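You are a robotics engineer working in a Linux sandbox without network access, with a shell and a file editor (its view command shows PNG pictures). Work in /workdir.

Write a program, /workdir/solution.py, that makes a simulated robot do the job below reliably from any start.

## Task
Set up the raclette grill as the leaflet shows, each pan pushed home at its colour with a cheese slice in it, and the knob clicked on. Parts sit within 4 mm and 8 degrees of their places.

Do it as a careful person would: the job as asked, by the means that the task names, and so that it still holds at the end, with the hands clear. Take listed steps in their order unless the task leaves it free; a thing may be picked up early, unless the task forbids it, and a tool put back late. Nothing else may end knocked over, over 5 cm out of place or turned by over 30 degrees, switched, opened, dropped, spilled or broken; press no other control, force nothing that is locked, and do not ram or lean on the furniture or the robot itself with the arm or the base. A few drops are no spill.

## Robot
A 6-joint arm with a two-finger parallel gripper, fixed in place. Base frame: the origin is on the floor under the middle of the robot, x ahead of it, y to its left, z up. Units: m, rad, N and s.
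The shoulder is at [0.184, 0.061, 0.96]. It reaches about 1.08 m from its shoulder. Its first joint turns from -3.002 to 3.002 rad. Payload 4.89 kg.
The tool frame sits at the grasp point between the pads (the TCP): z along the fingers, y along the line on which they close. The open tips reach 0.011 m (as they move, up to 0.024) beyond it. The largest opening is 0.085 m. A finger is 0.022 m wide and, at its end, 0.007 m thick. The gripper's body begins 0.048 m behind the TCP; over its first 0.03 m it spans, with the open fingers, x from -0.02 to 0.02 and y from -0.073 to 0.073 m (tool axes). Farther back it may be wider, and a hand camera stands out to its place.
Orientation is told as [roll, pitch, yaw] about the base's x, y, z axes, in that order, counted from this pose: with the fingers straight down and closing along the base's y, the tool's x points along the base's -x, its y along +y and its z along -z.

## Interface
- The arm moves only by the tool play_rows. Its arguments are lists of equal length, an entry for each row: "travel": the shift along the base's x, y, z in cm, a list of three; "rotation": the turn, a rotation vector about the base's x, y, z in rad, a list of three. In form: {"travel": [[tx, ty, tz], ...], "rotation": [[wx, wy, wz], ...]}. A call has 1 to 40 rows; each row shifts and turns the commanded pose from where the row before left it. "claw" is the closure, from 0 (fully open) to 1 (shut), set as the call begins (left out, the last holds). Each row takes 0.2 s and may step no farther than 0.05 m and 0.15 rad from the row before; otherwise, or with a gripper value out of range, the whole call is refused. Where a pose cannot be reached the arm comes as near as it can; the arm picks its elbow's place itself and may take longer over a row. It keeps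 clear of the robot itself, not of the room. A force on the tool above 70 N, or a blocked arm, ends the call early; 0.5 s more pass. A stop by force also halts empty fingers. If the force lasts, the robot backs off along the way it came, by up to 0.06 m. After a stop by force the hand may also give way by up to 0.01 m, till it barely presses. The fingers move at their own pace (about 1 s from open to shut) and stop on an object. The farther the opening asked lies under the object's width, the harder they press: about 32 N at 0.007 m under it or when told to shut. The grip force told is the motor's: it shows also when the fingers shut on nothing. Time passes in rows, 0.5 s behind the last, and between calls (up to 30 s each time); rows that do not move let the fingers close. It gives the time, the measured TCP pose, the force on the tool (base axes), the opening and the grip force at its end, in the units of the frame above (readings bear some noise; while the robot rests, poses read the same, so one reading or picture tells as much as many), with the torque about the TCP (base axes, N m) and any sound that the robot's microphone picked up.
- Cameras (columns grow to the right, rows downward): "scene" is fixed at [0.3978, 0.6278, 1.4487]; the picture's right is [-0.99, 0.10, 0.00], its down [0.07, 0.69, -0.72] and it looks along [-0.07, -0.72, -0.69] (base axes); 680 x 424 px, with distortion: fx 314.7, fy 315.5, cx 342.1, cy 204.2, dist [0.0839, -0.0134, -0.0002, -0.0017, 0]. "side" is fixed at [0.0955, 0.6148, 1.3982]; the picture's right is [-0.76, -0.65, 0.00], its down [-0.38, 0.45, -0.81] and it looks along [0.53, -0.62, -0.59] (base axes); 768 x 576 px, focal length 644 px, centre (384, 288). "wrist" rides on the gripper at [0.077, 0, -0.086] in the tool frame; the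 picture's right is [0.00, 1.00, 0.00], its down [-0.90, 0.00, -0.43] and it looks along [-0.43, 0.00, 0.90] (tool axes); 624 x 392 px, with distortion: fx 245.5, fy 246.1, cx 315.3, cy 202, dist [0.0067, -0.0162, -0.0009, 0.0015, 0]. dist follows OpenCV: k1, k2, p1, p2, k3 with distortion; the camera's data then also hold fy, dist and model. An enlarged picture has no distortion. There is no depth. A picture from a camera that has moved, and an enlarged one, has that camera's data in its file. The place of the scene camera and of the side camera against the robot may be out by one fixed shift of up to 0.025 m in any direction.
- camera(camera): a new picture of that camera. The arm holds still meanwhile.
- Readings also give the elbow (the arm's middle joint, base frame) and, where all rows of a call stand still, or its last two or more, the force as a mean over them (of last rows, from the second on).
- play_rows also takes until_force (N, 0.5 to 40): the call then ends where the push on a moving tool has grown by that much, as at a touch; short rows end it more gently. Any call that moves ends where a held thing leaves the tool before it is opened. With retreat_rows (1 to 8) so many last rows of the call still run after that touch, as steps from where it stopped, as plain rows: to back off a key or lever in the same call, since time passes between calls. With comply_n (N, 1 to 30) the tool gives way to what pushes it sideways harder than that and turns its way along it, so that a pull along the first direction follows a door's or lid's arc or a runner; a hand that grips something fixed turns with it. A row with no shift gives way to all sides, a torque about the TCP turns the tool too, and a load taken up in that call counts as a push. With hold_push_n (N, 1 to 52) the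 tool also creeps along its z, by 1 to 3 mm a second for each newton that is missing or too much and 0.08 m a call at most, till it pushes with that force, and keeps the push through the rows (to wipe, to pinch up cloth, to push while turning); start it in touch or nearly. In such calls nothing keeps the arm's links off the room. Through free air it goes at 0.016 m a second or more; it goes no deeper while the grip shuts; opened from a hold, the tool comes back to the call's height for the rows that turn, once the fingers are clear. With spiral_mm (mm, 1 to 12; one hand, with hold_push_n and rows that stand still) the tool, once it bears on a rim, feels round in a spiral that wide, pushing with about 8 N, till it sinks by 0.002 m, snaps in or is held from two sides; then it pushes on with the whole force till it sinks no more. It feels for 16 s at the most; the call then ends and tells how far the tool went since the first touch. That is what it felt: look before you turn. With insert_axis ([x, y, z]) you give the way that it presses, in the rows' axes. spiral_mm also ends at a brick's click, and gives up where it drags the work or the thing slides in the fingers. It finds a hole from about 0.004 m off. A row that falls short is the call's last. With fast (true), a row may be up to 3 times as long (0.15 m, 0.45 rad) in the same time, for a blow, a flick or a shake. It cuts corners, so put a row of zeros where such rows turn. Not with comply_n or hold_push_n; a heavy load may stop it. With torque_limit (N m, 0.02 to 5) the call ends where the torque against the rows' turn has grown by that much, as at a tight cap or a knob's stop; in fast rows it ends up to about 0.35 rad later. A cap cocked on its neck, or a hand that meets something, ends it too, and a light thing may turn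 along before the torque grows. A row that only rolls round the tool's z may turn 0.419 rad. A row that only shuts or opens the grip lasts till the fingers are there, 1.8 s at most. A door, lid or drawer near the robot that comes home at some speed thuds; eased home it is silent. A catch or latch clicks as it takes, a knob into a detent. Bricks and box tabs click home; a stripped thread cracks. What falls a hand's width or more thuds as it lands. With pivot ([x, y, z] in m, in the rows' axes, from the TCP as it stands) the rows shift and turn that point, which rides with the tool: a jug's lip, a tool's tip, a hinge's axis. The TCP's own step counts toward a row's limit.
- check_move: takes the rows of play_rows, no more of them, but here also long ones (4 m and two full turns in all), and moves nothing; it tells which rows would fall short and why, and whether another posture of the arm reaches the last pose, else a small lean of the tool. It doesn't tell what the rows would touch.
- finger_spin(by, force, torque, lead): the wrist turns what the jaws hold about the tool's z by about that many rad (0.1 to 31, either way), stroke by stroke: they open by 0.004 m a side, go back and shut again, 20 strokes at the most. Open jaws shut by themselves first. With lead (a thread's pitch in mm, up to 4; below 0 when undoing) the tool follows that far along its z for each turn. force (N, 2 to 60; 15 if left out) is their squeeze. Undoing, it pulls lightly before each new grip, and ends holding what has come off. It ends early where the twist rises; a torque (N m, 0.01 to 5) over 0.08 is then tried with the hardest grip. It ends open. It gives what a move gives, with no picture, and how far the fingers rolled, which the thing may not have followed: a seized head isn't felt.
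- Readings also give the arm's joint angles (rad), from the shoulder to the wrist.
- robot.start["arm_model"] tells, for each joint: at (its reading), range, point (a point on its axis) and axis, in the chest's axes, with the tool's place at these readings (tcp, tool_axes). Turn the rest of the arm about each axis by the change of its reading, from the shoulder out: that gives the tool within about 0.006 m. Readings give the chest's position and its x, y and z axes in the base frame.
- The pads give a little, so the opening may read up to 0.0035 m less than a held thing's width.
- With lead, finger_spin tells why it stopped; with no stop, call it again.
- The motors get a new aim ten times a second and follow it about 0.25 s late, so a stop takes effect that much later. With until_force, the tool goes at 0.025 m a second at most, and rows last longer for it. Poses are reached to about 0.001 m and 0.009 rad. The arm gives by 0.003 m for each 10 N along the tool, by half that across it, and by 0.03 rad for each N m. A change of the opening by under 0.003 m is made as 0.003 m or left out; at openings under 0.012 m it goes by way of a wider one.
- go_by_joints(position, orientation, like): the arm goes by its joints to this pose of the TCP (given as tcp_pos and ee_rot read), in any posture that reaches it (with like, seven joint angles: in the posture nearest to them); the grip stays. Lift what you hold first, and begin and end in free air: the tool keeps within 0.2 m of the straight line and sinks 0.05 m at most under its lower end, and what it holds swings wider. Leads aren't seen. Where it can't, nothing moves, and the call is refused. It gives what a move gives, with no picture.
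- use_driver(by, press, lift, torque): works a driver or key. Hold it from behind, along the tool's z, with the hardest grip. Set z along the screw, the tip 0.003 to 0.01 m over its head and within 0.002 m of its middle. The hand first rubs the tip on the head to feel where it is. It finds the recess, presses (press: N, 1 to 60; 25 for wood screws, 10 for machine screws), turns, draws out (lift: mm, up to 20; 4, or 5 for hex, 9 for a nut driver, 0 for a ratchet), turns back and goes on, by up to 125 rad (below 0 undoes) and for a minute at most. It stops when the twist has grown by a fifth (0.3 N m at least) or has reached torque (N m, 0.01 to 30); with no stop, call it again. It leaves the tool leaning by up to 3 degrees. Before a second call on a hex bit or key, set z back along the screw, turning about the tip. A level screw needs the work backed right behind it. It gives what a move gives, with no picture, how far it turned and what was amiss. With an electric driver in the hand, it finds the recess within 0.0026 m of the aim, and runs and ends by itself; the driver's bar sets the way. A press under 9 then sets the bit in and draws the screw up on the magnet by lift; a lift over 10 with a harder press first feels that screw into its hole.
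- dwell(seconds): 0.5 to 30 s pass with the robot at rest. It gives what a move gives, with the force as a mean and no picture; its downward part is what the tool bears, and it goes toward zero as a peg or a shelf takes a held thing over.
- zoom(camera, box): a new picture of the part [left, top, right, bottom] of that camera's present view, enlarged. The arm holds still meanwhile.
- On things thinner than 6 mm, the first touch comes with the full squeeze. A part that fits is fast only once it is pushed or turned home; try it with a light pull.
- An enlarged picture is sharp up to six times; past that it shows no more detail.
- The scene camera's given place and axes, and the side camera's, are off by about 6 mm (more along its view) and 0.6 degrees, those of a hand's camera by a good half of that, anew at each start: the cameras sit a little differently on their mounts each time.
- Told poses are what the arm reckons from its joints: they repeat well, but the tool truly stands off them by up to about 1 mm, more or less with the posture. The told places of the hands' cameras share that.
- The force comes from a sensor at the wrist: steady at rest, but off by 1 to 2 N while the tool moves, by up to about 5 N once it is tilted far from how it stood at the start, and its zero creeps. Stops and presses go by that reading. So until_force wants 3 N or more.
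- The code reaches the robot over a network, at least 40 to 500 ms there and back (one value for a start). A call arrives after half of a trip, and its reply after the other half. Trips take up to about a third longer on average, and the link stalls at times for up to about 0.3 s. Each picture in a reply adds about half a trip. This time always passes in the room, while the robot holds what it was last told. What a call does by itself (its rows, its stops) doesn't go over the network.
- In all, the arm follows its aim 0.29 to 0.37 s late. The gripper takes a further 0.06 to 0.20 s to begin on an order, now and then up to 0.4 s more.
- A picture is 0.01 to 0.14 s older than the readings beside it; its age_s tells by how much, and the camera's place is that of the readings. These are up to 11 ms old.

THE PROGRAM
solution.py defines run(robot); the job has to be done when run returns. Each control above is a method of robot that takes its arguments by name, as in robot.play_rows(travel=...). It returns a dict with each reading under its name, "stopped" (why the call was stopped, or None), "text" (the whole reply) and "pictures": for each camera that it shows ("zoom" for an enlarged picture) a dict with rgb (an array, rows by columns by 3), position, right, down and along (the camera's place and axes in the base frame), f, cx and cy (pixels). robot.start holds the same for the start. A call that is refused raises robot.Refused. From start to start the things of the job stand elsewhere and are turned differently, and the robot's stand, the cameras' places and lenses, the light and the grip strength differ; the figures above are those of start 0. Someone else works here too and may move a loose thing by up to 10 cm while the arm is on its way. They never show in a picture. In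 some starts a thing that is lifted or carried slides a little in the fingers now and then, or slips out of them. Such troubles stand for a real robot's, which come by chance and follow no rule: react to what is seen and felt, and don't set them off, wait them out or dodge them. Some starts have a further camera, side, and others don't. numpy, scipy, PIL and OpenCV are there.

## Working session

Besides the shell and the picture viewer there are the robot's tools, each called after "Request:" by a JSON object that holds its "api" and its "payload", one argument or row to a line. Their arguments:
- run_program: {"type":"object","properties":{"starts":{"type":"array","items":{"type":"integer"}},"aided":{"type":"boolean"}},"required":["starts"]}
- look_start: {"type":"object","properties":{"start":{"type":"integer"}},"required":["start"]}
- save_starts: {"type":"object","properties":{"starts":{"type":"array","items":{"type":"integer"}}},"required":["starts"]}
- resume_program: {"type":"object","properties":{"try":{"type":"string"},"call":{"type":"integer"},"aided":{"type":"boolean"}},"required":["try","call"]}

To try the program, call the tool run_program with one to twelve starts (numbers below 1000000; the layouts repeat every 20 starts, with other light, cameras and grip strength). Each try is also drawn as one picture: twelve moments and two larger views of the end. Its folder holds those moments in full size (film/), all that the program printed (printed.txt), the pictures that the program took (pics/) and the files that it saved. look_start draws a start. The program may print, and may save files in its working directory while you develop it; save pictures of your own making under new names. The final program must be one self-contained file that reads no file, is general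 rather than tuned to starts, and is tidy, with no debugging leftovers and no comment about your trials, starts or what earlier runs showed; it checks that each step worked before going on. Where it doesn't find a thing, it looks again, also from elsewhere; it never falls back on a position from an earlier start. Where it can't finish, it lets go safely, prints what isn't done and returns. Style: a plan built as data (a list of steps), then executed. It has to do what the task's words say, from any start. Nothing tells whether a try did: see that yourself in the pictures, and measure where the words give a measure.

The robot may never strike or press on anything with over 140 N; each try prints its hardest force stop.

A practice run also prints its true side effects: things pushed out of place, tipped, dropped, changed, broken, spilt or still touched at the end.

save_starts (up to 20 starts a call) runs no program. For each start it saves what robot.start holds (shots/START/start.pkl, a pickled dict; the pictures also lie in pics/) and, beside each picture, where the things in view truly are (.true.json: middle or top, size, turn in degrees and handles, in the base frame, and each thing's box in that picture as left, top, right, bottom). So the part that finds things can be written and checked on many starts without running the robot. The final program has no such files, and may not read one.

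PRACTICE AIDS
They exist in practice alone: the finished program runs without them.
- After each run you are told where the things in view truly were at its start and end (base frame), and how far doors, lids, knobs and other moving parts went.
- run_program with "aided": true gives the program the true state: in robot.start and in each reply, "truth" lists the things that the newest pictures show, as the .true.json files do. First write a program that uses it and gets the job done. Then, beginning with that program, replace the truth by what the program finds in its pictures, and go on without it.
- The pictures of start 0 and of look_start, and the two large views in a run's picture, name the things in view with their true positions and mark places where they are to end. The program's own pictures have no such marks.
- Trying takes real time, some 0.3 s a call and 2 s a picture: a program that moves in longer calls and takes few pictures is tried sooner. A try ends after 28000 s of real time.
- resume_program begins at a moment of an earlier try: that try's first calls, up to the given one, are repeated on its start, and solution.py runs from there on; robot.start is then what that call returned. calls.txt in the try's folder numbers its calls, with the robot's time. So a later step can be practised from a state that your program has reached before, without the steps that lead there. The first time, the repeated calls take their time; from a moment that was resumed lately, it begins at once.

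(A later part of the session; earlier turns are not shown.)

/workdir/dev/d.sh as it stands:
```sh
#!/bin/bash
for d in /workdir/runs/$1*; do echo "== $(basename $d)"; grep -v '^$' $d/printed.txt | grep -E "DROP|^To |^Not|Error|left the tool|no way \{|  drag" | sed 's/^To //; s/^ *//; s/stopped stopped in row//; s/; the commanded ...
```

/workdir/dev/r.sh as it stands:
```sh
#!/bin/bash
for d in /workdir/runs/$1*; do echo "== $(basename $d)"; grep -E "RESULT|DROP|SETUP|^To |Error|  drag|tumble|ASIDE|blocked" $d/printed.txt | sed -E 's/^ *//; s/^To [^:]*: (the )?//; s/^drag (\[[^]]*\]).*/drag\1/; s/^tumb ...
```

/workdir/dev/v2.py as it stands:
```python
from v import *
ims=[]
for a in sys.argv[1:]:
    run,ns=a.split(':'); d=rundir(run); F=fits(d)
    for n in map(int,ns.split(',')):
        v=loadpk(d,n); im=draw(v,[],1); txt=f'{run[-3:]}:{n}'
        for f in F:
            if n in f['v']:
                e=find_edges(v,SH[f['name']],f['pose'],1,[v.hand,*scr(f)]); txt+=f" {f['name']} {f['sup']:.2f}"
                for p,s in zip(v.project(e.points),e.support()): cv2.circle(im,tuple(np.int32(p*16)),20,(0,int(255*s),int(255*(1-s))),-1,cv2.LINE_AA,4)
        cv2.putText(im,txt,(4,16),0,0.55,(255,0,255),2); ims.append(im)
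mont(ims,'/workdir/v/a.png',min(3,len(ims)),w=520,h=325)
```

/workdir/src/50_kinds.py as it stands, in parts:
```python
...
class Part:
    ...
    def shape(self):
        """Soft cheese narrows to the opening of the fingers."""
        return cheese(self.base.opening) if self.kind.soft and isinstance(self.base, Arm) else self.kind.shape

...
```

Request:
{"api": "run_program", "payload": {
  "starts": [144,145,147,149,152,158]
}}

```text
start 144: the program ran to its end; ended at 4005 s after 2220 calls; force stops 0; side effects: none; picture: runs/037_start144/film.png
truly, at the start (base frame, m): raclette grill middle [0.617, 0.047, 0.784], turned -85.0 degrees; red raclette pan middle [0.53, 0.325, 0.755], turned 0.0 degrees; yellow raclette pan middle [0.609, 0.325, 0.755], turned 0.0 degrees; green raclette pan middle [0.688, 0.324, 0.755], turned 0.0 degrees; blue raclette pan middle [0.767, 0.324, 0.755], turned 0.0 degrees; raclette slice middle [0.543, 0.447, 0.771], turned -90.0 degrees; raclette slice middle [0.753, 0.447, 0.771], turned -90.0 degrees; raclette slice middle [0.613, 0.447, 0.771], turned -90.0 degrees; raclette slice middle [0.683, 0.447, 0.771], turned -90.0 degrees; ribbed plate middle [0.716, -0.288, 0.76], turned 11.0 degrees; pancake plate middle [0.558, -0.261, 0.76], turned -89.0 degrees; cheese scraper middle [0.712, -0.38, 0.802], turned -89.0 degrees; cheese scraper middle [0.656, -0.382, 0.802], turned -89.0 degrees; cheese scraper middle [0.6, -0.383, 0.802], turned -89.0 degrees; cheese scraper middle [0.544, -0.384, 0.802], turned -89.0 degrees; heat knob middle [0.773, -0.376, 0.756], turned -89.0 degrees
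truly, at the end (base frame, m): raclette grill middle [0.617, 0.047, 0.784], turned -85.0 degrees; red raclette pan middle [0.468, 0.297, 0.766], turned -65.0 degrees; yellow raclette pan middle [0.608, 0.323, 0.755], turned 0.0 degrees; green raclette pan middle [0.416, 0.241, 0.749], turned -90.0 degrees; blue raclette pan middle [0.591, 0.277, 0.769], turned -52.0 degrees; raclette slice middle [0.622, 0.297, 0.77], turned -52.0 degrees; raclette slice middle [0.753, 0.449, 0.771], turned -89.0 degrees; raclette slice middle [0.448, 0.243, 0.748], turned -180.0 degrees; raclette slice middle [0.612, 0.368, 0.763], turned -110.0 degrees; ribbed plate middle [0.611, 0.118, 0.828], turned -85.0 degrees; pancake plate middle [0.624, -0.023, 0.828], turned -85.0 degrees; cheese scraper middle [0.712, -0.38, 0.802], turned -89.0 degrees; cheese scraper middle [0.656, -0.382, 0.802], turned -89.0 degrees; cheese scraper middle [0.6, -0.383, 0.802], turned -89.0 degrees; cheese scraper middle [0.544, -0.384, 0.802], turned -89.0 degrees; heat knob middle [0.636, -0.147, 0.754], turned 136.0 degrees

start 145: the program ran to its end; ended at 2355 s after 1213 calls; force stops 0; side effects: none; picture: runs/037_start145/film.png
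truly, at the start (base frame, m): raclette grill middle [0.647, 0.099, 0.784], turned -90.0 degrees; red raclette pan middle [0.529, 0.375, 0.755], turned 0.0 degrees; yellow raclette pan middle [0.608, 0.375, 0.755], turned 0.0 degrees; green raclette pan middle [0.687, 0.375, 0.755], turned 0.0 degrees; blue raclette pan middle [0.766, 0.375, 0.755], turned 0.0 degrees; raclette slice middle [0.543, 0.497, 0.771], turned -90.0 degrees; raclette slice middle [0.753, 0.497, 0.771], turned -90.0 degrees; raclette slice middle [0.613, 0.497, 0.771], turned -90.0 degrees; raclette slice middle [0.683, 0.497, 0.771], turned -90.0 degrees; ribbed plate middle [0.697, -0.2, 0.76], turned -89.0 degrees; pancake plate middle [0.56, -0.202, 0.76], turned -89.0 degrees; cheese scraper middle [0.712, -0.323, 0.802], turned -89.0 degrees; cheese scraper middle [0.656, -0.324, 0.802], turned -89.0 degrees; cheese scraper middle [0.6, -0.324, 0.802], turned -89.0 degrees; cheese scraper middle [0.544, -0.325, 0.802], turned -89.0 degrees; heat knob middle [0.773, -0.32, 0.756], turned -89.0 degrees
truly, at the end (base frame, m): raclette grill middle [0.647, 0.098, 0.784], turned -91.0 degrees; red raclette pan middle [0.613, 0.202, 0.769], turned -91.0 degrees; yellow raclette pan middle [0.611, 0.133, 0.769], turned -91.0 degrees; green raclette pan middle [0.612, 0.064, 0.769], turned -90.0 degrees; blue raclette pan middle [0.503, 0.272, 0.757], turned -89.0 degrees; raclette slice middle [0.538, 0.27, 0.756], turned -89.0 degrees; raclette slice middle [0.647, 0.202, 0.768], turned -180.0 degrees; raclette slice middle [0.648, 0.064, 0.768], turned 180.0 degrees; raclette slice middle [0.647, 0.129, 0.768], turned 179.0 degrees; ribbed plate middle [0.648, 0.169, 0.828], turned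 -91.0 degrees; pancake plate middle [0.647, 0.029, 0.828], turned -91.0 degrees; cheese scraper middle [0.712, -0.323, 0.802], turned -89.0 degrees; cheese scraper middle [0.656, -0.324, 0.802], turned -89.0 degrees; cheese scraper middle [0.6, -0.324, 0.802], turned -89.0 degrees; cheese scraper middle [0.544, -0.325, 0.802], turned -89.0 degrees; heat knob middle [0.63, -0.056, 0.829], turned -94.0 degrees

start 147: the program ran to its end; ended at 2073 s after 1018 calls; force stops 0; side effects: none; picture: runs/037_start147/film.png
truly, at the start (base frame, m): raclette grill middle [0.553, 0.19, 0.784], turned -90.0 degrees; red raclette pan middle [0.428, 0.461, 0.755], turned 0.0 degrees; yellow raclette pan middle [0.507, 0.461, 0.755], turned 0.0 degrees; green raclette pan middle [0.586, 0.462, 0.755], turned 0.0 degrees; blue raclette pan middle [0.665, 0.462, 0.755], turned 0.0 degrees; raclette slice middle [0.441, 0.583, 0.771], turned -90.0 degrees; raclette slice middle [0.651, 0.584, 0.771], turned -90.0 degrees; raclette slice middle [0.511, 0.584, 0.771], turned -90.0 degrees; raclette slice middle [0.581, 0.584, 0.771], turned -90.0 degrees; ribbed plate middle [0.593, -0.112, 0.76], turned -88.0 degrees; pancake plate middle [0.456, -0.117, 0.76], turned -88.0 degrees; cheese scraper middle [0.612, -0.234, 0.802], turned -88.0 degrees; cheese scraper middle [0.556, -0.236, 0.802], turned -88.0 degrees; cheese scraper middle [0.5, -0.239, 0.802], turned -88.0 degrees; cheese scraper middle [0.444, -0.241, 0.802], turned -88.0 degrees; heat knob middle [0.677, -0.243, 0.756], turned -2.0 degrees
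truly, at the end (base frame, m): raclette grill middle [0.507, 0.167, 0.784], turned -93.0 degrees; red raclette pan middle [0.477, 0.273, 0.769], turned -93.0 degrees; yellow raclette pan middle [0.473, 0.204, 0.769], turned -93.0 degrees; green raclette pan middle [0.471, 0.134, 0.769], turned -93.0 degrees; blue raclette pan middle [0.466, 0.066, 0.769], turned -93.0 degrees; raclette slice middle [0.503, 0.065, 0.768], turned 177.0 degrees; raclette slice middle [0.512, 0.272, 0.768], turned 177.0 degrees; raclette slice middle [0.506, 0.132, 0.768], turned 176.0 degrees; raclette slice middle [0.512, 0.2, 0.768], turned 177.0 degrees; ribbed plate middle [0.511, 0.237, 0.828], turned -93.0 degrees; pancake plate middle [0.505, 0.097, 0.828], turned -93.0 degrees; cheese scraper middle [0.612, -0.234, 0.802], turned -88.0 degrees; cheese scraper middle [0.556, -0.236, 0.802], turned -88.0 degrees; cheese scraper middle [0.5, -0.239, 0.802], turned -88.0 degrees; cheese scraper middle [0.444, -0.241, 0.802], turned -88.0 degrees; heat knob middle [0.485, 0.013, 0.829], turned -14.0 degrees

start 149: the program ran to its end; ended at 1637 s after 939 calls; force stops 0; side effects: none; picture: runs/037_start149/film.png
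truly, at the start (base frame, m): raclette grill middle [0.503, 0.04, 0.784], turned -90.0 degrees; red raclette pan middle [0.38, 0.325, 0.755], turned 0.0 degrees; yellow raclette pan middle [0.459, 0.325, 0.755], turned 0.0 degrees; green raclette pan middle [0.538, 0.325, 0.755], turned 0.0 degrees; blue raclette pan middle [0.617, 0.324, 0.755], turned 0.0 degrees; raclette slice middle [0.393, 0.447, 0.771], turned -90.0 degrees; raclette slice middle [0.603, 0.447, 0.771], turned -90.0 degrees; raclette slice middle [0.463, 0.447, 0.771], turned -90.0 degrees; raclette slice middle [0.533, 0.447, 0.771], turned -90.0 degrees; ribbed plate middle [0.548, -0.25, 0.76], turned -90.0 degrees; pancake plate middle [0.411, -0.25, 0.76], turned -90.0 degrees; cheese scraper middle [0.562, -0.373, 0.802], turned -90.0 degrees; cheese scraper middle [0.506, -0.373, 0.802], turned -90.0 degrees; cheese scraper middle [0.45, -0.373, 0.802], turned -90.0 degrees; cheese scraper middle [0.394, -0.373, 0.802], turned -90.0 degrees; heat knob middle [0.623, -0.37, 0.756], turned -90.0 degrees
truly, at the end (base frame, m): raclette grill middle [0.503, 0.04, 0.784], turned -90.0 degrees; red raclette pan middle [0.467, 0.144, 0.769], turned -90.0 degrees; yellow raclette pan middle [0.467, 0.074, 0.769], turned -90.0 degrees; green raclette pan middle [0.467, 0.005, 0.769], turned -90.0 degrees; blue raclette pan middle [0.467, -0.063, 0.769], turned -90.0 degrees; raclette slice middle [0.502, -0.063, 0.768], turned 180.0 degrees; raclette slice middle [0.502, 0.143, 0.768], turned -90.0 degrees; raclette slice middle [0.503, 0.005, 0.768], turned 180.0 degrees; raclette slice middle [0.502, 0.073, 0.768], turned 180.0 degrees; ribbed plate middle [0.504, 0.11, 0.828], turned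 -90.0 degrees; pancake plate middle [0.504, -0.03, 0.828], turned -90.0 degrees; cheese scraper middle [0.561, -0.373, 0.802], turned -90.0 degrees; cheese scraper middle [0.505, -0.373, 0.802], turned -90.0 degrees; cheese scraper middle [0.449, -0.373, 0.802], turned -90.0 degrees; cheese scraper middle [0.393, -0.373, 0.802], turned -90.0 degrees; heat knob middle [0.488, -0.115, 0.829], turned -81.0 degrees

start 152: the program ran to its end; ended at 3204 s after 1623 calls; force stops 0; side effects: none; picture: runs/037_start152/film.png
truly, at the start (base frame, m): raclette grill middle [0.503, 0.04, 0.784], turned -90.0 degrees; red raclette pan middle [0.38, 0.325, 0.755], turned 0.0 degrees; yellow raclette pan middle [0.459, 0.325, 0.755], turned 0.0 degrees; green raclette pan middle [0.538, 0.325, 0.755], turned 0.0 degrees; blue raclette pan middle [0.617, 0.324, 0.755], turned 0.0 degrees; raclette slice middle [0.393, 0.447, 0.771], turned -90.0 degrees; raclette slice middle [0.603, 0.447, 0.771], turned -90.0 degrees; raclette slice middle [0.463, 0.447, 0.771], turned -90.0 degrees; raclette slice middle [0.533, 0.447, 0.771], turned -90.0 degrees; ribbed plate middle [0.548, -0.25, 0.76], turned -90.0 degrees; pancake plate middle [0.412, -0.276, 0.76], turned 89.0 degrees; cheese scraper middle [0.562, -0.373, 0.802], turned -90.0 degrees; cheese scraper middle [0.506, -0.373, 0.802], turned -90.0 degrees; cheese scraper middle [0.45, -0.373, 0.802], turned -90.0 degrees; cheese scraper middle [0.393, -0.373, 0.802], turned -90.0 degrees; heat knob middle [0.623, -0.37, 0.756], turned -90.0 degrees
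truly, at the end (base frame, m): raclette grill middle [0.503, 0.04, 0.784], turned -90.0 degrees; red raclette pan middle [0.468, 0.144, 0.769], turned -90.0 degrees; yellow raclette pan middle [0.468, 0.074, 0.769], turned -90.0 degrees; green raclette pan middle [0.468, 0.005, 0.769], turned -90.0 degrees; blue raclette pan middle [0.468, -0.063, 0.769], turned -90.0 degrees; raclette slice middle [0.503, -0.063, 0.768], turned 179.0 degrees; raclette slice middle [0.503, 0.144, 0.768], turned 179.0 degrees; raclette slice middle [0.504, 0.005, 0.768], turned -180.0 degrees; raclette slice middle [0.503, 0.074, 0.768], turned -179.0 degrees; ribbed plate middle [0.504, 0.111, 0.828], turned -90.0 degrees; pancake plate middle [0.452, -0.196, 0.765], turned 0.0 degrees; cheese scraper middle [0.562, -0.373, 0.802], turned -90.0 degrees; cheese scraper middle [0.506, -0.373, 0.802], turned -90.0 degrees; cheese scraper middle [0.45, -0.373, 0.802], turned -90.0 degrees; cheese scraper middle [0.394, -0.373, 0.802], turned -90.0 degrees; heat knob middle [0.559, -0.223, 0.756], turned -131.0 degrees

start 158: the program ran to its end; ended at 2645 s after 1348 calls; force stops 0; side effects: none; picture: runs/037_start158/film.png
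truly, at the start (base frame, m): raclette grill middle [0.553, 0.09, 0.784], turned -90.0 degrees; red raclette pan middle [0.429, 0.375, 0.755], turned 0.0 degrees; yellow raclette pan middle [0.508, 0.375, 0.755], turned 0.0 degrees; green raclette pan middle [0.587, 0.375, 0.755], turned 0.0 degrees; blue raclette pan middle [0.666, 0.375, 0.755], turned 0.0 degrees; raclette slice middle [0.443, 0.497, 0.771], turned -90.0 degrees; raclette slice middle [0.653, 0.497, 0.771], turned -90.0 degrees; raclette slice middle [0.513, 0.497, 0.771], turned -90.0 degrees; raclette slice middle [0.583, 0.497, 0.771], turned -90.0 degrees; ribbed plate middle [0.598, -0.2, 0.76], turned -90.0 degrees; pancake plate middle [0.461, -0.2, 0.76], turned -90.0 degrees; cheese scraper middle [0.612, -0.323, 0.802], turned -90.0 degrees; cheese scraper middle [0.556, -0.323, 0.802], turned -90.0 degrees; cheese scraper middle [0.5, -0.323, 0.802], turned -90.0 degrees; cheese scraper middle [0.444, -0.323, 0.802], turned -90.0 degrees; heat knob middle [0.673, -0.32, 0.756], turned -90.0 degrees
truly, at the end (base frame, m): raclette grill middle [0.553, 0.09, 0.784], turned -90.0 degrees; red raclette pan middle [0.429, 0.374, 0.755], turned 0.0 degrees; yellow raclette pan middle [0.518, 0.125, 0.769], turned -90.0 degrees; green raclette pan middle [0.41, 0.327, 0.772], turned -93.0 degrees; blue raclette pan middle [0.518, -0.014, 0.769], turned -90.0 degrees; raclette slice middle [0.554, -0.014, 0.768], turned 177.0 degrees; raclette slice middle [0.429, 0.41, 0.756], turned -89.0 degrees; raclette slice middle [0.449, 0.326, 0.767], turned 178.0 degrees; raclette slice middle [0.554, 0.125, 0.768], turned -180.0 degrees; ribbed plate middle [0.554, 0.16, 0.828], turned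 -90.0 degrees; pancake plate middle [0.554, 0.02, 0.828], turned -90.0 degrees; cheese scraper middle [0.612, -0.323, 0.802], turned -90.0 degrees; cheese scraper middle [0.556, -0.323, 0.802], turned -90.0 degrees; cheese scraper middle [0.5, -0.323, 0.802], turned -90.0 degrees; cheese scraper middle [0.444, -0.323, 0.802], turned -90.0 degrees; heat knob middle [0.538, -0.065, 0.829], turned 174.0 degrees
```

```bash
cd /workdir; dev/r.sh 037 170
```

```text
== 037_start144
cheese slice 14 / 33 [531. 380. 803.]|it slipped out of the fingers.|blue pan 11 / 32 [592. 287. 815.]|it slipped out of the fingers.|blue pan is not to be seen.|blue pan

== 037_start145
cheese slice 13 / 33 [527. 449. 808.]|it slipped out of the fingers.|blue pan 19 / 34 [512. 305. 815.]|it slipped out of the fingers.|blue pan is not to be seen.|blue pan

== 037_start147
cheese slice 9 / 33 [429. 553. 811.]|it slipped out of the fingers.|blue pan 1 / 36 [666. 462. 799.]|it slipped out of the fingers.|yellow pan 14 / 31 [431. 440. 824.]|it

== 037_start149
blue pan 29 / 35 [366. 55. 795.]|it slipped out of the fingers.|drag[ 4. -2. -0.]|green pan 23 / 31 [367. 172. 795.]|it slipped out of the fingers.|drag[ 4. 0. -0.]|chees

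== 037_start152
green pan 26 / 34 [366. 175. 794.]|it slipped out of the fingers.|drag[ 4. -1. -0.]|cheese slice 3 / 16 [521. 433. 811.]|it slipped out of the fingers.|cheese slice 8 / 1

== 037_start158
cheese slice 6 / 27 [429. 462. 811.]|it slipped out of the fingers.|blue pan 28 / 35 [415. 129. 794.]|it slipped out of the fingers.|drag[ 3. 0. -0.]|cheese slice 3 / 16 
```

```bash
cd /workdir/dev; export OMP_NUM_THREADS=1; python - <<'EOF'
import cv2,numpy as np,glob
ims=[]
for s in (144,145,152,158):
    f=sorted(glob.glob(f'/workdir/runs/037_start{s}/film/*.png'))[-1]; im=cv2.imread(f); print(im.shape)
    ims.append(cv2.resize(im,(780,int(780*im.shape[0]/im.shape[1]))))
cv2.imwrite('/workdir/v/a.png',np.vstack([np.hstack(ims[:2]),np.hstack(ims[2:])]))
EOF
```

```text
(400, 640, 3)
(400, 640, 3)
(400, 640, 3)
(400, 640, 3)
```

View /workdir/v/a.png

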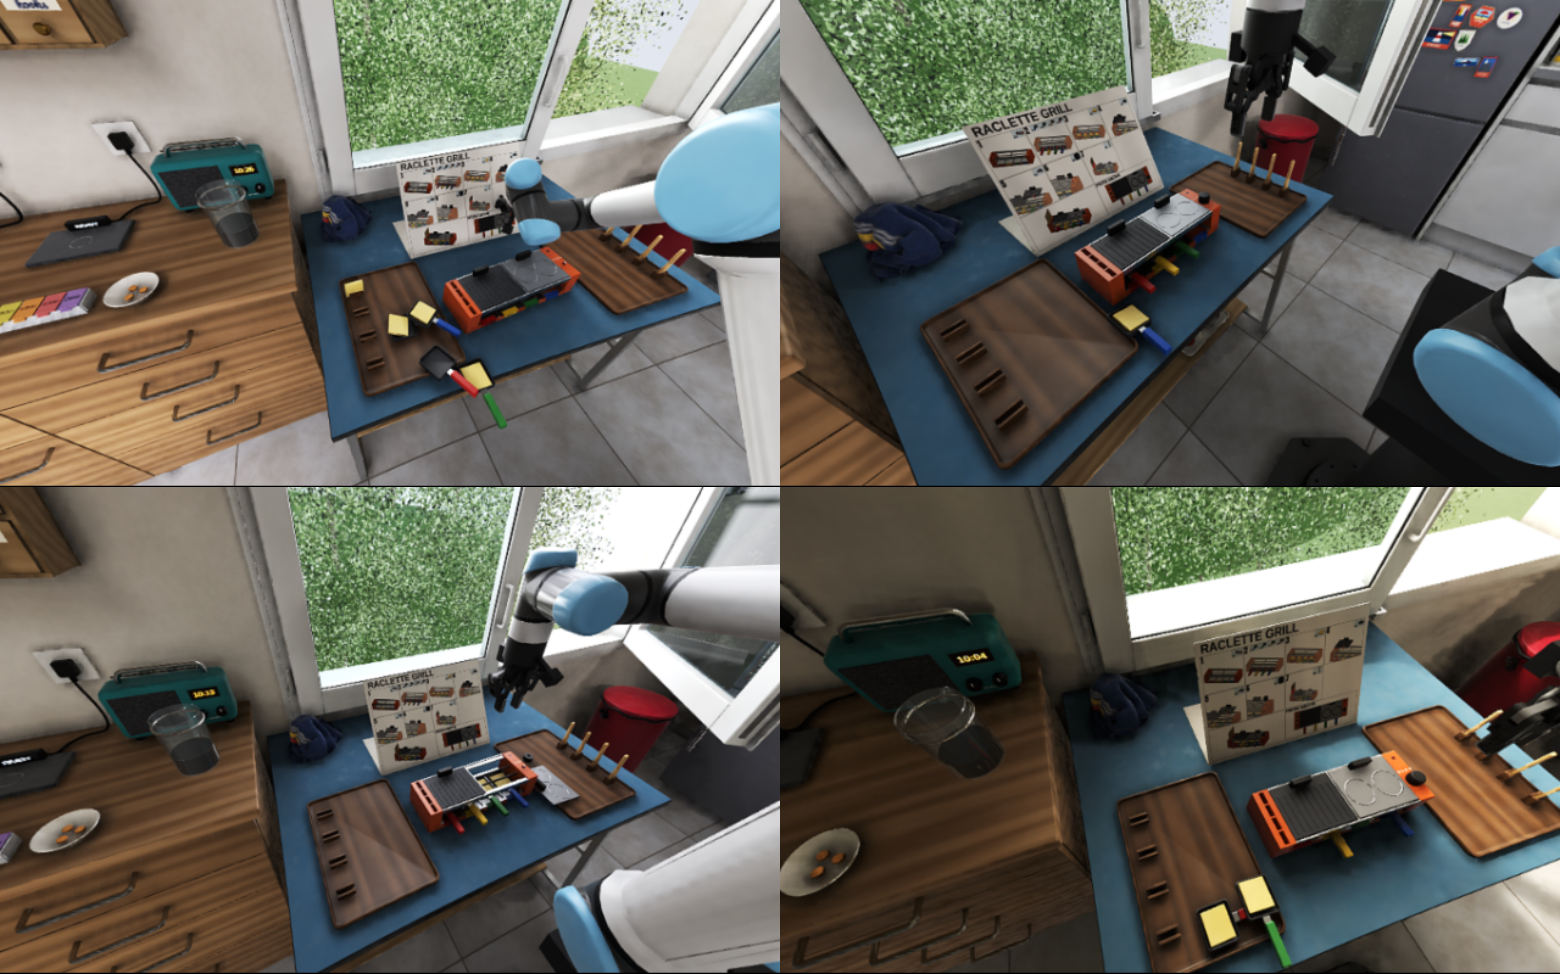

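```bash
cd /workdir; dev/d.sh 037 130 2>/dev/null | head -5 >/dev/null; for s in 144 145 152 158; do echo "== $s"; grep -v '^$' runs/037_start$s/printed.txt | grep -E "DROP|^To |^Not|no way \{" | cut -c1-170 | awk '{k=substr($0,1,70)} k!=p {print} {p=k}' | head -24; done
```

```text
== 144
    DROP cheese slice 14 / 33 [531. 380. 803.]
To lay a slice in the blue pan: it slipped out of the fingers.
    DROP blue pan 11 / 32 [592. 287. 815.]
To push the blue pan home: it slipped out of the fingers.
To lay a slice in the blue pan: the blue pan is not to be seen.
To push the blue pan home: the blue pan is not to be seen.
    DROP green pan 17 / 30 [460. 256. 825.]
To push the green pan home: it slipped out of the fingers.
To lay a slice in the green pan: the green pan is not to be seen.
To push the green pan home: the green pan is not to be seen.
    DROP cheese slice 14 / 16 [610. 365. 805.]
To lay a slice in the yellow pan: it slipped out of the fingers.
To lay a slice in the yellow pan: the fingers met something beside the cheese slice.
To lay a slice in the yellow pan: the cheese slice is no longer in the fingers.
To lay a slice in the yellow pan: the fingers missed the cheese slice.
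To lay a slice in the yellow pan: the cheese slice is no longer in the fingers.
To push the yellow pan home: the yellow pan is not where it was.
To lay a slice in the red pan: there is no clear way.
To push the red pan home: it slipped out of the fingers.
To push the red pan home: the red pan is not to be seen.
    DROP ribbed plate 13 / 23 [ 658. -109.  879.]
To set the ribbed plate on: it slipped out of the fingers.
To set the ribbed plate on: the ribbed plate does not go in.
    DROP knob 18 / 20 [ 627. -127.  856.]
== 145
    DROP cheese slice 13 / 33 [527. 449. 808.]
To lay a slice in the blue pan: it slipped out of the fingers.
    DROP blue pan 19 / 34 [512. 305. 815.]
To push the blue pan home: it slipped out of the fingers.
To lay a slice in the blue pan: the blue pan is not to be seen.
To push the blue pan home: the blue pan is not to be seen.
    DROP cheese slice 10 / 16 [630. 439. 804.]
To lay a slice in the yellow pan: it slipped out of the fingers.
    DROP yellow pan 23 / 30 [511. 253. 805.]
To push the yellow pan home: it slipped out of the fingers.
    DROP pancake plate 5 / 17 [ 571. -170.  840.]
To set the pancake plate on: it slipped out of the fingers.
    DROP knob 6 / 19 [ 729. -241.  805.]
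To click the knob on: it slipped out of the fingers.
To lay a slice in the blue pan: the blue pan is not to be seen.
To push the blue pan home: the blue pan is not to be seen.
Not done: lay a slice in the blue pan.
Not done: push the blue pan home.
Not done: stand scraper 1 in its slot.
Not done: stand scraper 2 in its slot.
Not done: stand scraper 3 in its slot.
Not done: stand scraper 4 in its slot.
== 152
    DROP green pan 26 / 34 [366. 175. 794.]
To push the green pan home: it slipped out of the fingers.
    DROP cheese slice 3 / 16 [521. 433. 811.]
To lay a slice in the yellow pan: it slipped out of the fingers.
    DROP cheese slice 8 / 15 [467. 395. 812.]
To lay a slice in the red pan: it slipped out of the fingers.
    DROP red pan 23 / 25 [367. 158. 794.]
To push the red pan home: it slipped out of the fingers.
    DROP pancake plate 20 / 38 [ 457. -206.  863.]
To set the pancake plate on: it slipped out of the fingers.
    no way {('pick', False): 12} [ 452. -196.  765.] [-0.   1.   0.1] [ 0.  -0.1  1. ]
To set the pancake plate on: there is no way to grip the pancake plate.
    no way {('pick', False): 12} [ 452. -196.  765.] [-0.   1.   0.1] [ 0.  -0.1  1. ]
To set the pancake plate on: there is no way to grip the pancake plate.
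    no way {('pick', False): 12} [ 452. -196.  765.] [-0.   1.   0.1] [ 0.  -0.1  1. ]
To set the pancake plate on: there is no way to grip the pancake plate.
    no way {('pick', False): 12} [ 452. -196.  765.] [-0.   1.   0.1] [ 0.  -0.1  1. ]
To set the pancake plate on: there is no way to grip the pancake plate.
    DROP knob 13 / 20 [ 528. -192.  794.]
To click the knob on: it slipped out of the fingers.
To click the knob on: the knob does not go in.
    no way {('pick', False): 12} [ 452. -196.  765.] [-0.   1.   0.1] [ 0.  -0.1  1. ]
To set the pancake plate on: there is no way to grip the pancake plate.
    no way {('pick', False): 12} [ 452. -196.  765.] [-0.   1.   0.1] [ 0.  -0.1  1. ]
== 158
    DROP cheese slice 6 / 27 [429. 462. 811.]
To lay a slice in the blue pan: it slipped out of the fingers.
    DROP blue pan 28 / 35 [415. 129. 794.]
To push the blue pan home: it slipped out of the fingers.
    DROP cheese slice 3 / 16 [526. 483. 811.]
To lay a slice in the green pan: it slipped out of the fingers.
    DROP green pan 17 / 31 [416. 327. 823.]
To push the green pan home: it slipped out of the fingers.
To lay a slice in the green pan: the green pan is not to be seen.
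To push the green pan home: the green pan is not to be seen.
To push the red pan home: the fingers met something beside the red pan.
    DROP ribbed plate 19 / 21 [557. 135. 878.]
To set the ribbed plate on: it slipped out of the fingers.
    DROP knob 1 / 19 [ 673. -320.  785.]
To click the knob on: it slipped out of the fingers.
To lay a slice in the green pan: the green pan is not to be seen.
To push the green pan home: the green pan is not to be seen.
To push the red pan home: the fingers met something beside the red pan.
Not done: lay a slice in the green pan.
Not done: push the green pan home.
Not done: push the red pan home.
Not done: stand scraper 1 in its slot.
Not done: stand scraper 2 in its slot.
Not done: stand scraper 3 in its slot.
```

```bash
cd /workdir; grep -v '^$' runs/037_start145/printed.txt | sed -n '/DROP blue/,$p' | head -24 | cut -c1-230; echo; grep -v '^$' runs/037_start158/printed.txt | sed -n '/DROP green/,$p' | head -16 | cut -c1-230; echo;  grep -v '^$' runs/037_start152/printed.txt | sed -n '/DROP pancake/,$p' | head -16 | cut -c1-230
```

```text
    DROP blue pan 19 / 34 [512. 305. 815.]
To push the blue pan home: it slipped out of the fingers.
[323s] lay a slice in the blue pan try 3
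    fit study grill v[33, 34] sup 0.72 d [-0.1 -0.5 -0. ] [0. 0. 0.] 
    candidates blue pan v[35, 36] [(0.4, [505.0, 283.0, 740.0], 0), (0.39, [505.0, 282.0, 740.0], 0), (0.39, [505.0, 282.0, 740.0], 0)] truth []
    candidates blue pan v[37, 38] [(0.44, [504.0, 282.0, 740.0], 0), (0.44, [504.0, 282.0, 740.0], 0), (0.44, [504.0, 282.0, 740.0], 0)] truth []
    candidates blue pan v[39, 40] [(0.61, [434.0, 272.0, 740.0], 0), (0.55, [442.0, 273.0, 740.0], 0), (0.55, [442.0, 273.0, 740.0], 0)] truth []
    FAIL study blue v[41, 42] sup 0.17(max 0.39) d [0. 0. 0.] [ 0.  0. -0.] 
    fit study blue v[43, 44] sup 0.18->0.54#13 d [-3.4  5.7 11. ] [ 6.3 -2.   1. ] 
    fit study slice v[43, 44] sup 0.50->0.62#6 d [-0.1  0.9 -1.9] [ 0.3  0.6 -0.7] 
    candidates blue pan v[45, 46] [] truth []
    candidates blue pan v[47, 48] [] truth []
    candidates blue pan v[49, 50] [] truth []
    candidates blue pan v[51, 52] [(0.07, [589.0, -49.0, 740.0], 0), (0.05, [583.0, -46.0, 740.0], 0), (0.05, [582.0, -53.0, 740.0], 0)] truth []
    candidates blue pan v[53, 54] [] truth []
    candidates blue pan v[55, 56] [] truth []
    candidates blue pan v[57, 58] [] truth []
    candidates blue pan v[59, 60] [] truth []
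    candidates blue pan v[61, 62] [] truth []
    candidates blue pan v[63, 64] [] truth []
To lay a slice in the blue pan: the blue pan is not to be seen.
[565s] lay a slice in the blue pan try 4
    candidates blue pan v[65, 66] [(0.34, [502.0, 277.0, 740.0], 0), (0.33, [501.0, 278.0, 740.0], 0), (0.33, [428.0, 270.0, 740.0], 0)] truth []
    candidates blue pan v[67, 68] [(0.39, [503.0, 279.0, 740.0], 0), (0.39, [503.0, 279.0, 740.0], 0), (0.39, [503.0, 279.0, 740.0], 0)] truth []

    DROP green pan 17 / 31 [416. 327. 823.]
To push the green pan home: it slipped out of the fingers.
[722s] lay a slice in the green pan try 3
    fit study grill v[64, 65] sup 0.74 d [-0.2 -0.1  0. ] [-0.  0.  0.] 
    candidates green pan v[66, 67] [(0.4, [421.0, 328.0, 745.0], 0), (0.4, [421.0, 328.0, 745.0], 0), (0.4, [421.0, 328.0, 745.0], 0)] truth []
    candidates green pan v[68, 69] [(0.39, [417.0, 330.0, 745.0], 0), (0.39, [417.0, 330.0, 745.0], 0), (0.39, [417.0, 330.0, 745.0], 0)] truth []
    candidates green pan v[70, 71] [(0.46, [420.0, 337.0, 745.0], 0), (0.45, [421.0, 337.0, 745.0], 0), (0.45, [421.0, 337.0, 745.0], 0)] truth []
    candidates green pan v[72, 73] [] truth []
    candidates green pan v[74, 75] [(0.17, [537.0, 110.0, 818.0], 0)] truth []
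    candidates green pan v[76, 77] [] truth []
    candidates green pan v[78, 79] [(0.14, [499.0, -6.0, 818.0], 0), (0.03, [496.0, 11.0, 739.0], 0)] truth []
    candidates green pan v[80, 81] [] truth []
    candidates green pan v[82, 83] [] truth []
    candidates green pan v[84, 85] [] truth []
    candidates green pan v[86, 87] [] truth []
    candidates green pan v[88, 89] [] truth []

    DROP pancake plate 20 / 38 [ 457. -206.  863.]
To set the pancake plate on: it slipped out of the fingers.
[1073s] set the pancake plate on try 2
    fit study grill v[106, 107] sup 0.77 d [-0.5 -0.  -0. ] [-0.   0.  -0.1] 
    candidates pancake plate v[108, 109] [(0.54, [452.0, -195.0, 747.0], 0), (0.53, [452.0, -195.0, 746.0], 0), (0.52, [453.0, -195.0, 746.0], 0)] truth []
    fit study pancake v[110, 111] sup 0.47->0.65#13 d [-0.5 -1.3  4.7] [5.5 0.1 0.1] 
    no way {('pick', False): 12} [ 452. -196.  765.] [-0.   1.   0.1] [ 0.  -0.1  1. ]
To set the pancake plate on: there is no way to grip the pancake plate.
    UNDONE [165.8 -50.3 -61.7] [ 4.2  4.4 90.4]
[1115s] set the pancake plate on try 3
    fit study grill v[112, 113] sup 0.71 d [-0.  -0.3  0. ] [ 0. -0. -0.] 
    no way {('pick', False): 12} [ 452. -196.  765.] [-0.   1.   0.1] [ 0.  -0.1  1. ]
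To set the pancake plate on: there is no way to grip the pancake plate.
    UNDONE [165.5 -50.2 -61.7] [ 4.2  4.4 90.4]
[1128s] set the pancake plate on try 4
    fit study grill v[114, 115] sup 0.78 d [ 0.1  0.1 -0. ] [-0.  0.  0.] 
```

```bash
cd /workdir/dev; export OMP_NUM_THREADS=1; python v2.py 037_start145:35,36,43,44 037_start158:66,67 037_start144:38,39 037_start152:110 2>&1 | tail -3; grep -v '^$' ../runs/037_start144/printed.txt | sed -n '/DROP blue/,$p' | grep -v "\[\] truth" | head -60 | cut -c1-200; cat one.py off.py | head -90
```

```text
    DROP blue pan 11 / 32 [592. 287. 815.]
To push the blue pan home: it slipped out of the fingers.
[278s] lay a slice in the blue pan try 3
    fit study grill v[33, 34] sup 0.89 d [ 0.1 -0.1 -0. ] [ 0.  0. -0.] 
    candidates blue pan v[35, 36] [(0.31, [596.0, 285.0, 746.0], 0), (0.31, [596.0, 285.0, 746.0], 0), (0.31, [596.0, 285.0, 746.0], 0)] truth []
    candidates blue pan v[37, 38] [(0.35, [603.0, 284.0, 746.0], 0), (0.35, [603.0, 284.0, 746.0], 0), (0.35, [603.0, 284.0, 746.0], 0)] truth []
    candidates blue pan v[39, 40] [(0.4, [597.0, 274.0, 746.0], 0), (0.39, [596.0, 274.0, 746.0], 0), (0.39, [596.0, 274.0, 746.0], 0)] truth []
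    candidates blue pan v[41, 42] [(0.35, [602.0, 283.0, 746.0], 0), (0.35, [602.0, 283.0, 746.0], 0), (0.34, [602.0, 283.0, 746.0], 0)] truth []
    candidates blue pan v[43, 44] [(0.42, [597.0, 287.0, 746.0], 0), (0.41, [597.0, 287.0, 746.0], 0), (0.41, [597.0, 287.0, 746.0], 0)] truth []
    candidates blue pan v[49, 50] [(0.13, [578.0, -106.0, 740.0], 0), (0.04, [572.0, -107.0, 740.0], 0), (0.03, [575.0, -88.0, 740.0], 0)] truth []
To lay a slice in the blue pan: the blue pan is not to be seen.
[459s] lay a slice in the blue pan try 4
    candidates blue pan v[61, 62] [(0.34, [586.0, 282.0, 746.0], 0), (0.33, [586.0, 282.0, 746.0], 0), (0.33, [585.0, 282.0, 746.0], 0)] truth []
    candidates blue pan v[63, 64] [(0.4, [587.0, 275.0, 746.0], 0), (0.4, [587.0, 275.0, 746.0], 0), (0.4, [587.0, 275.0, 746.0], 0)] truth []
    candidates blue pan v[65, 66] [(0.39, [578.0, 276.0, 746.0], 0), (0.39, [578.0, 276.0, 746.0], 0), (0.38, [578.0, 277.0, 746.0], 0)] truth []
    candidates blue pan v[67, 68] [(0.3, [536.0, 233.0, 740.0], 0), (0.29, [532.0, 230.0, 740.0], 0), (0.29, [536.0, 233.0, 740.0], 0)] truth []
    candidates blue pan v[69, 70] [(0.46, [582.0, 278.0, 746.0], 0), (0.46, [582.0, 278.0, 746.0], 0), (0.46, [582.0, 278.0, 746.0], 0)] truth []
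    candidates blue pan v[75, 76] [(0.04, [573.0, -105.0, 740.0], 0), (0.03, [566.0, -107.0, 740.0], 0), (0.01, [570.0, -90.0, 740.0], 0)] truth []
    candidates blue pan v[77, 78] [(0.14, [647.0, 11.0, 819.0], 0)] truth []
To lay a slice in the blue pan: the blue pan is not to be seen.
[739s] lay a slice in the blue pan try 5
To lay a slice in the blue pan: the blue pan is not to be seen.
[741s] push the blue pan home try 2
    fit study grill v[87, 88] sup 0.89 d [-0.  0. -0.] [0. 0. 0.] 
To push the blue pan home: the blue pan is not to be seen.
[756s] push the blue pan home try 3
    fit study grill v[89, 90] sup 0.86 d [-0.2  0.1 -0. ] [0. 0. 0.] 
To push the blue pan home: the blue pan is not to be seen.
[769s] push the blue pan home try 4
    fit study grill v[91, 92] sup 0.85 d [ 0.1 -0.2 -0. ] [0. 0. 0.] 
To push the blue pan home: the blue pan is not to be seen.
[783s] push the blue pan home try 5
    fit study grill v[93, 94] sup 0.86 d [ 0.   0.1 -0. ] [ 0.  0. -0.] 
To push the blue pan home: the blue pan is not to be seen.
[797s] lay a slice in the green pan try 1
    fit study grill v[95, 96] sup 0.90 d [-0.  0. -0.] [0. 0. 0.] 
    choose 0 pick [603. 447. 800.  -0.  -0. -30.] put [707. 360. 788.  -0.   0.  35.] 16
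    fit take slice v[97] sup 0.92 d [-0.1  0.5 -0. ] [-0. -0.  0.] 
    weight 0.5 op 45.2 g 1.8
    fit holds slice v[98] sup 0.94 d [0.2 0.6 0.3] [-0.  0.  0.] 
    fit carry green v[99] sup 0.90 d [-0.3  0.2 -0. ] [0.  0.  0.2] 
    fit study green v[100, 101] sup 0.82 d [0.5 0.2 0. ] [ 0.  -0.  -0.1] 
    fit study slice v[100, 101] sup 0.88 d [ 1.   0.1 -0. ] [-0. -0. -0.] 
    DONE [ 1.   0.1 -0. ] [-0. -0. -0.]
[859s] push the green pan home try 1
    fit study grill v[102, 103] sup 0.84 d [ 0.2 -0.2 -0. ] [ 0.  0. -0.] 
    choose 0 pick [688. 276. 775.  90.  -0.  14.] put [536.   6. 788.   5.   0.  14.] 16
    fit take green v[104] sup 0.85 d [-0.2 -0.2  0. ] [-0.  -0.   0.2] 
    weight 1.5 op 15.9 g 27.8
    DROP green pan 17 / 30 [460. 256. 825.]
To push the green pan home: it slipped out of the fingers.
[904s] lay a slice in the green pan try 2
    fit study grill v[105, 106] sup 0.85 d [ 0.   0.2 -0. ] [0. 0. 0.] 
    candidates green pan v[107, 108] [(0.38, [433.0, 254.0, 740.0], 0), (0.38, [437.0, 252.0, 740.0], 0), (0.38, [432.0, 253.0, 740.0], 0)] truth []
    fit study green v[109, 110] sup 0.27->0.79#8 d [-4.6  0.8 -1.5] [  0.5 -18.   -6.5] 
    fit study slice v[109, 110] sup 0.42->0.92#6 d [-3.4 -2.3 -1.3] [-0.1  0.2  0.1] 
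    fit study green v[111, 112] sup 0.21->0.85#15 d [ 7.4 -0.2 -1.8] [ -0.3 -18.2  -0.7] 
    candidates green pan v[113, 114] [(0.4, [433.0, 250.0, 740.0], 0), (0.4, [432.0, 250.0, 740.0], 0), (0.4, [433.0, 250.0, 740.0], 0)] truth []
    fit study green v[115, 116] sup 0.23->0.74#15 d [-0.2  3.  -1.1] [  1.2 -17.7 -10.3] 
    FAIL study green v[117, 118] sup 0.24(max 0.45) d [0. 0. 0.] [-0. -0.  0.] 
from real import *
for a in sys.argv[1:]:
    run,v=a.split(':'); sc,plan,d,F=scene_of(run,int(run.split('start')[1])%20); step=plan[-2]
    f=[f for f in F if int(v) in f['v'] and f['name']=='scraper'][-1]; step.part.set(f['pose']); sc.arm.pose=stance(*step.part.middle+(0,0,200),0); t=time.process_time()
    print(a,moved(inv(sc.table),step.part.middle).round(),plan_for(sc,step),f'{time.process_time()-t:.0f}s')
from t import *
import json
class Stub:
    class Refused(Exception): pass
    def __init__(s,st): s.start=st
    def check_move(s,travel,rotation):
        p=s.arm.pose.copy(); ok=True
        for t,r in zip(travel,rotation):
            p[:3,3]+=10*np.array(t); p[:3,:3]=Rotation.from_rotvec(r).as_matrix()@p[:3,:3]; ok&=reachable(p)
        return {'text':'every row is in reach' if ok else 'no'}
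def reachable(p):
    z=p[:3,2]; w=spot(p)-242*z-(60,0,960); q=np.arctan2(w[1],w[0])-np.arcsin(min(1,134/np.hypot(*w[:2]))); l=np.array([-np.sin(q),np.cos(q),0])
    u=np.cross(z,l); v=w-100*u/norm(u)-134*l
    return bool(norm(v)<816 and v@(np.cos(q),np.sin(q),0)>120)
def world(n):
    st=pickle.load(open(f'/workdir/shots/{n}/start.pkl','rb')); T={}
    for f in glob.glob(f'/workdir/shots/{n}/pics/*.true.json'):
        for t in json.load(open(f))['things']: T[(t['name'],tuple(t['centre']))]=t
    items=sorted([true_pose(t) for t in T.values()],key=lambda i:i[2][0,3])
    sc=Scene(Arm(Stub(st))); sc.arm.robot.arm=sc.arm; G=[p for k,_,p in items if k=='grill'][0]; sc.grill.set(G); sc.table=G
    P={k:p for k,_,p in items}
    sc.trays=[shift(*((spot(P['red'])+spot(P['blue']))/2+[0,34,-6])),shift(*(np.mean([spot(p) for k,_,p in items if k=='scraper'],0)+[20,88,-6]))]; sc.trays[1][0,3]=sc.trays[0][0,3]
    sc.table=shift(*np.mean(sc.trays,0)[:2,3],740)@turn(z=-90)
    plan=make_plan(sc.grill,PAN_COLOURS); sc.parts=[s.part for s in plan]
    left=list(items)
    for part in sc.parts:
        i=[j for j,(k,_,p) in enumerate(left) if k in part.name]
        if not i: print('no',part.name); continue
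        p=left.pop(i[0])[2]; part.set(p); part.doubtful=False
        if part.kind.holder: sc.holders.append((part.kind.holder,p))
    return sc,plan
def gaps(body,pose,obs):
    r=[(round(b.at(pose).gap(o),1),i,o.middle.round().tolist()) for i,b in enumerate(body) for o in obs]; return sorted(r)[:3]
if __name__=='__main__':
  for n in sys.argv[1:]:
    sc,plan=world(int(n)); w=Worker(sc); out=[]
    for step in plan:
        if not step.part.known: continue
        try:
            g,tw,e,sp=w.choose(step, step.part.pose); out.append(f"{step.part.kind.grasps.index(g)}{'' if sp==16 else '*'}")
            if len(sys.argv)==2: print(step.words,g,bearing(step.part.pose@tw@g.tool).round(),bearing(step.goal@e@g.tool).round(),sp)
        except Trouble as t:
            print(step.words,t); k=step.part.kind; g=k.grasps[0]
            tw=min(k.twins,key=lambda tw:slant(-(step.part.pose@tw@g.tool)[:3,2])+abs(bearing(step.part.pose@tw@g.tool)[3])/10)
            print('  pick',bearing(step.part.pose@tw@g.tool).round(),gaps(sc.arm.body(g.width+16),step.part.pose@tw@g.tool,sc.obstacles()))
            for e in k.endings: print('  put',bearing(step.goal@e@g.tool).round(),gaps(sc.arm.body(g.width+6),step.goal@e@g.tool,sc.obstacles([step.part])))
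        step.part.set(step.goal,step.base)
    print(n,' '.join(out))
```

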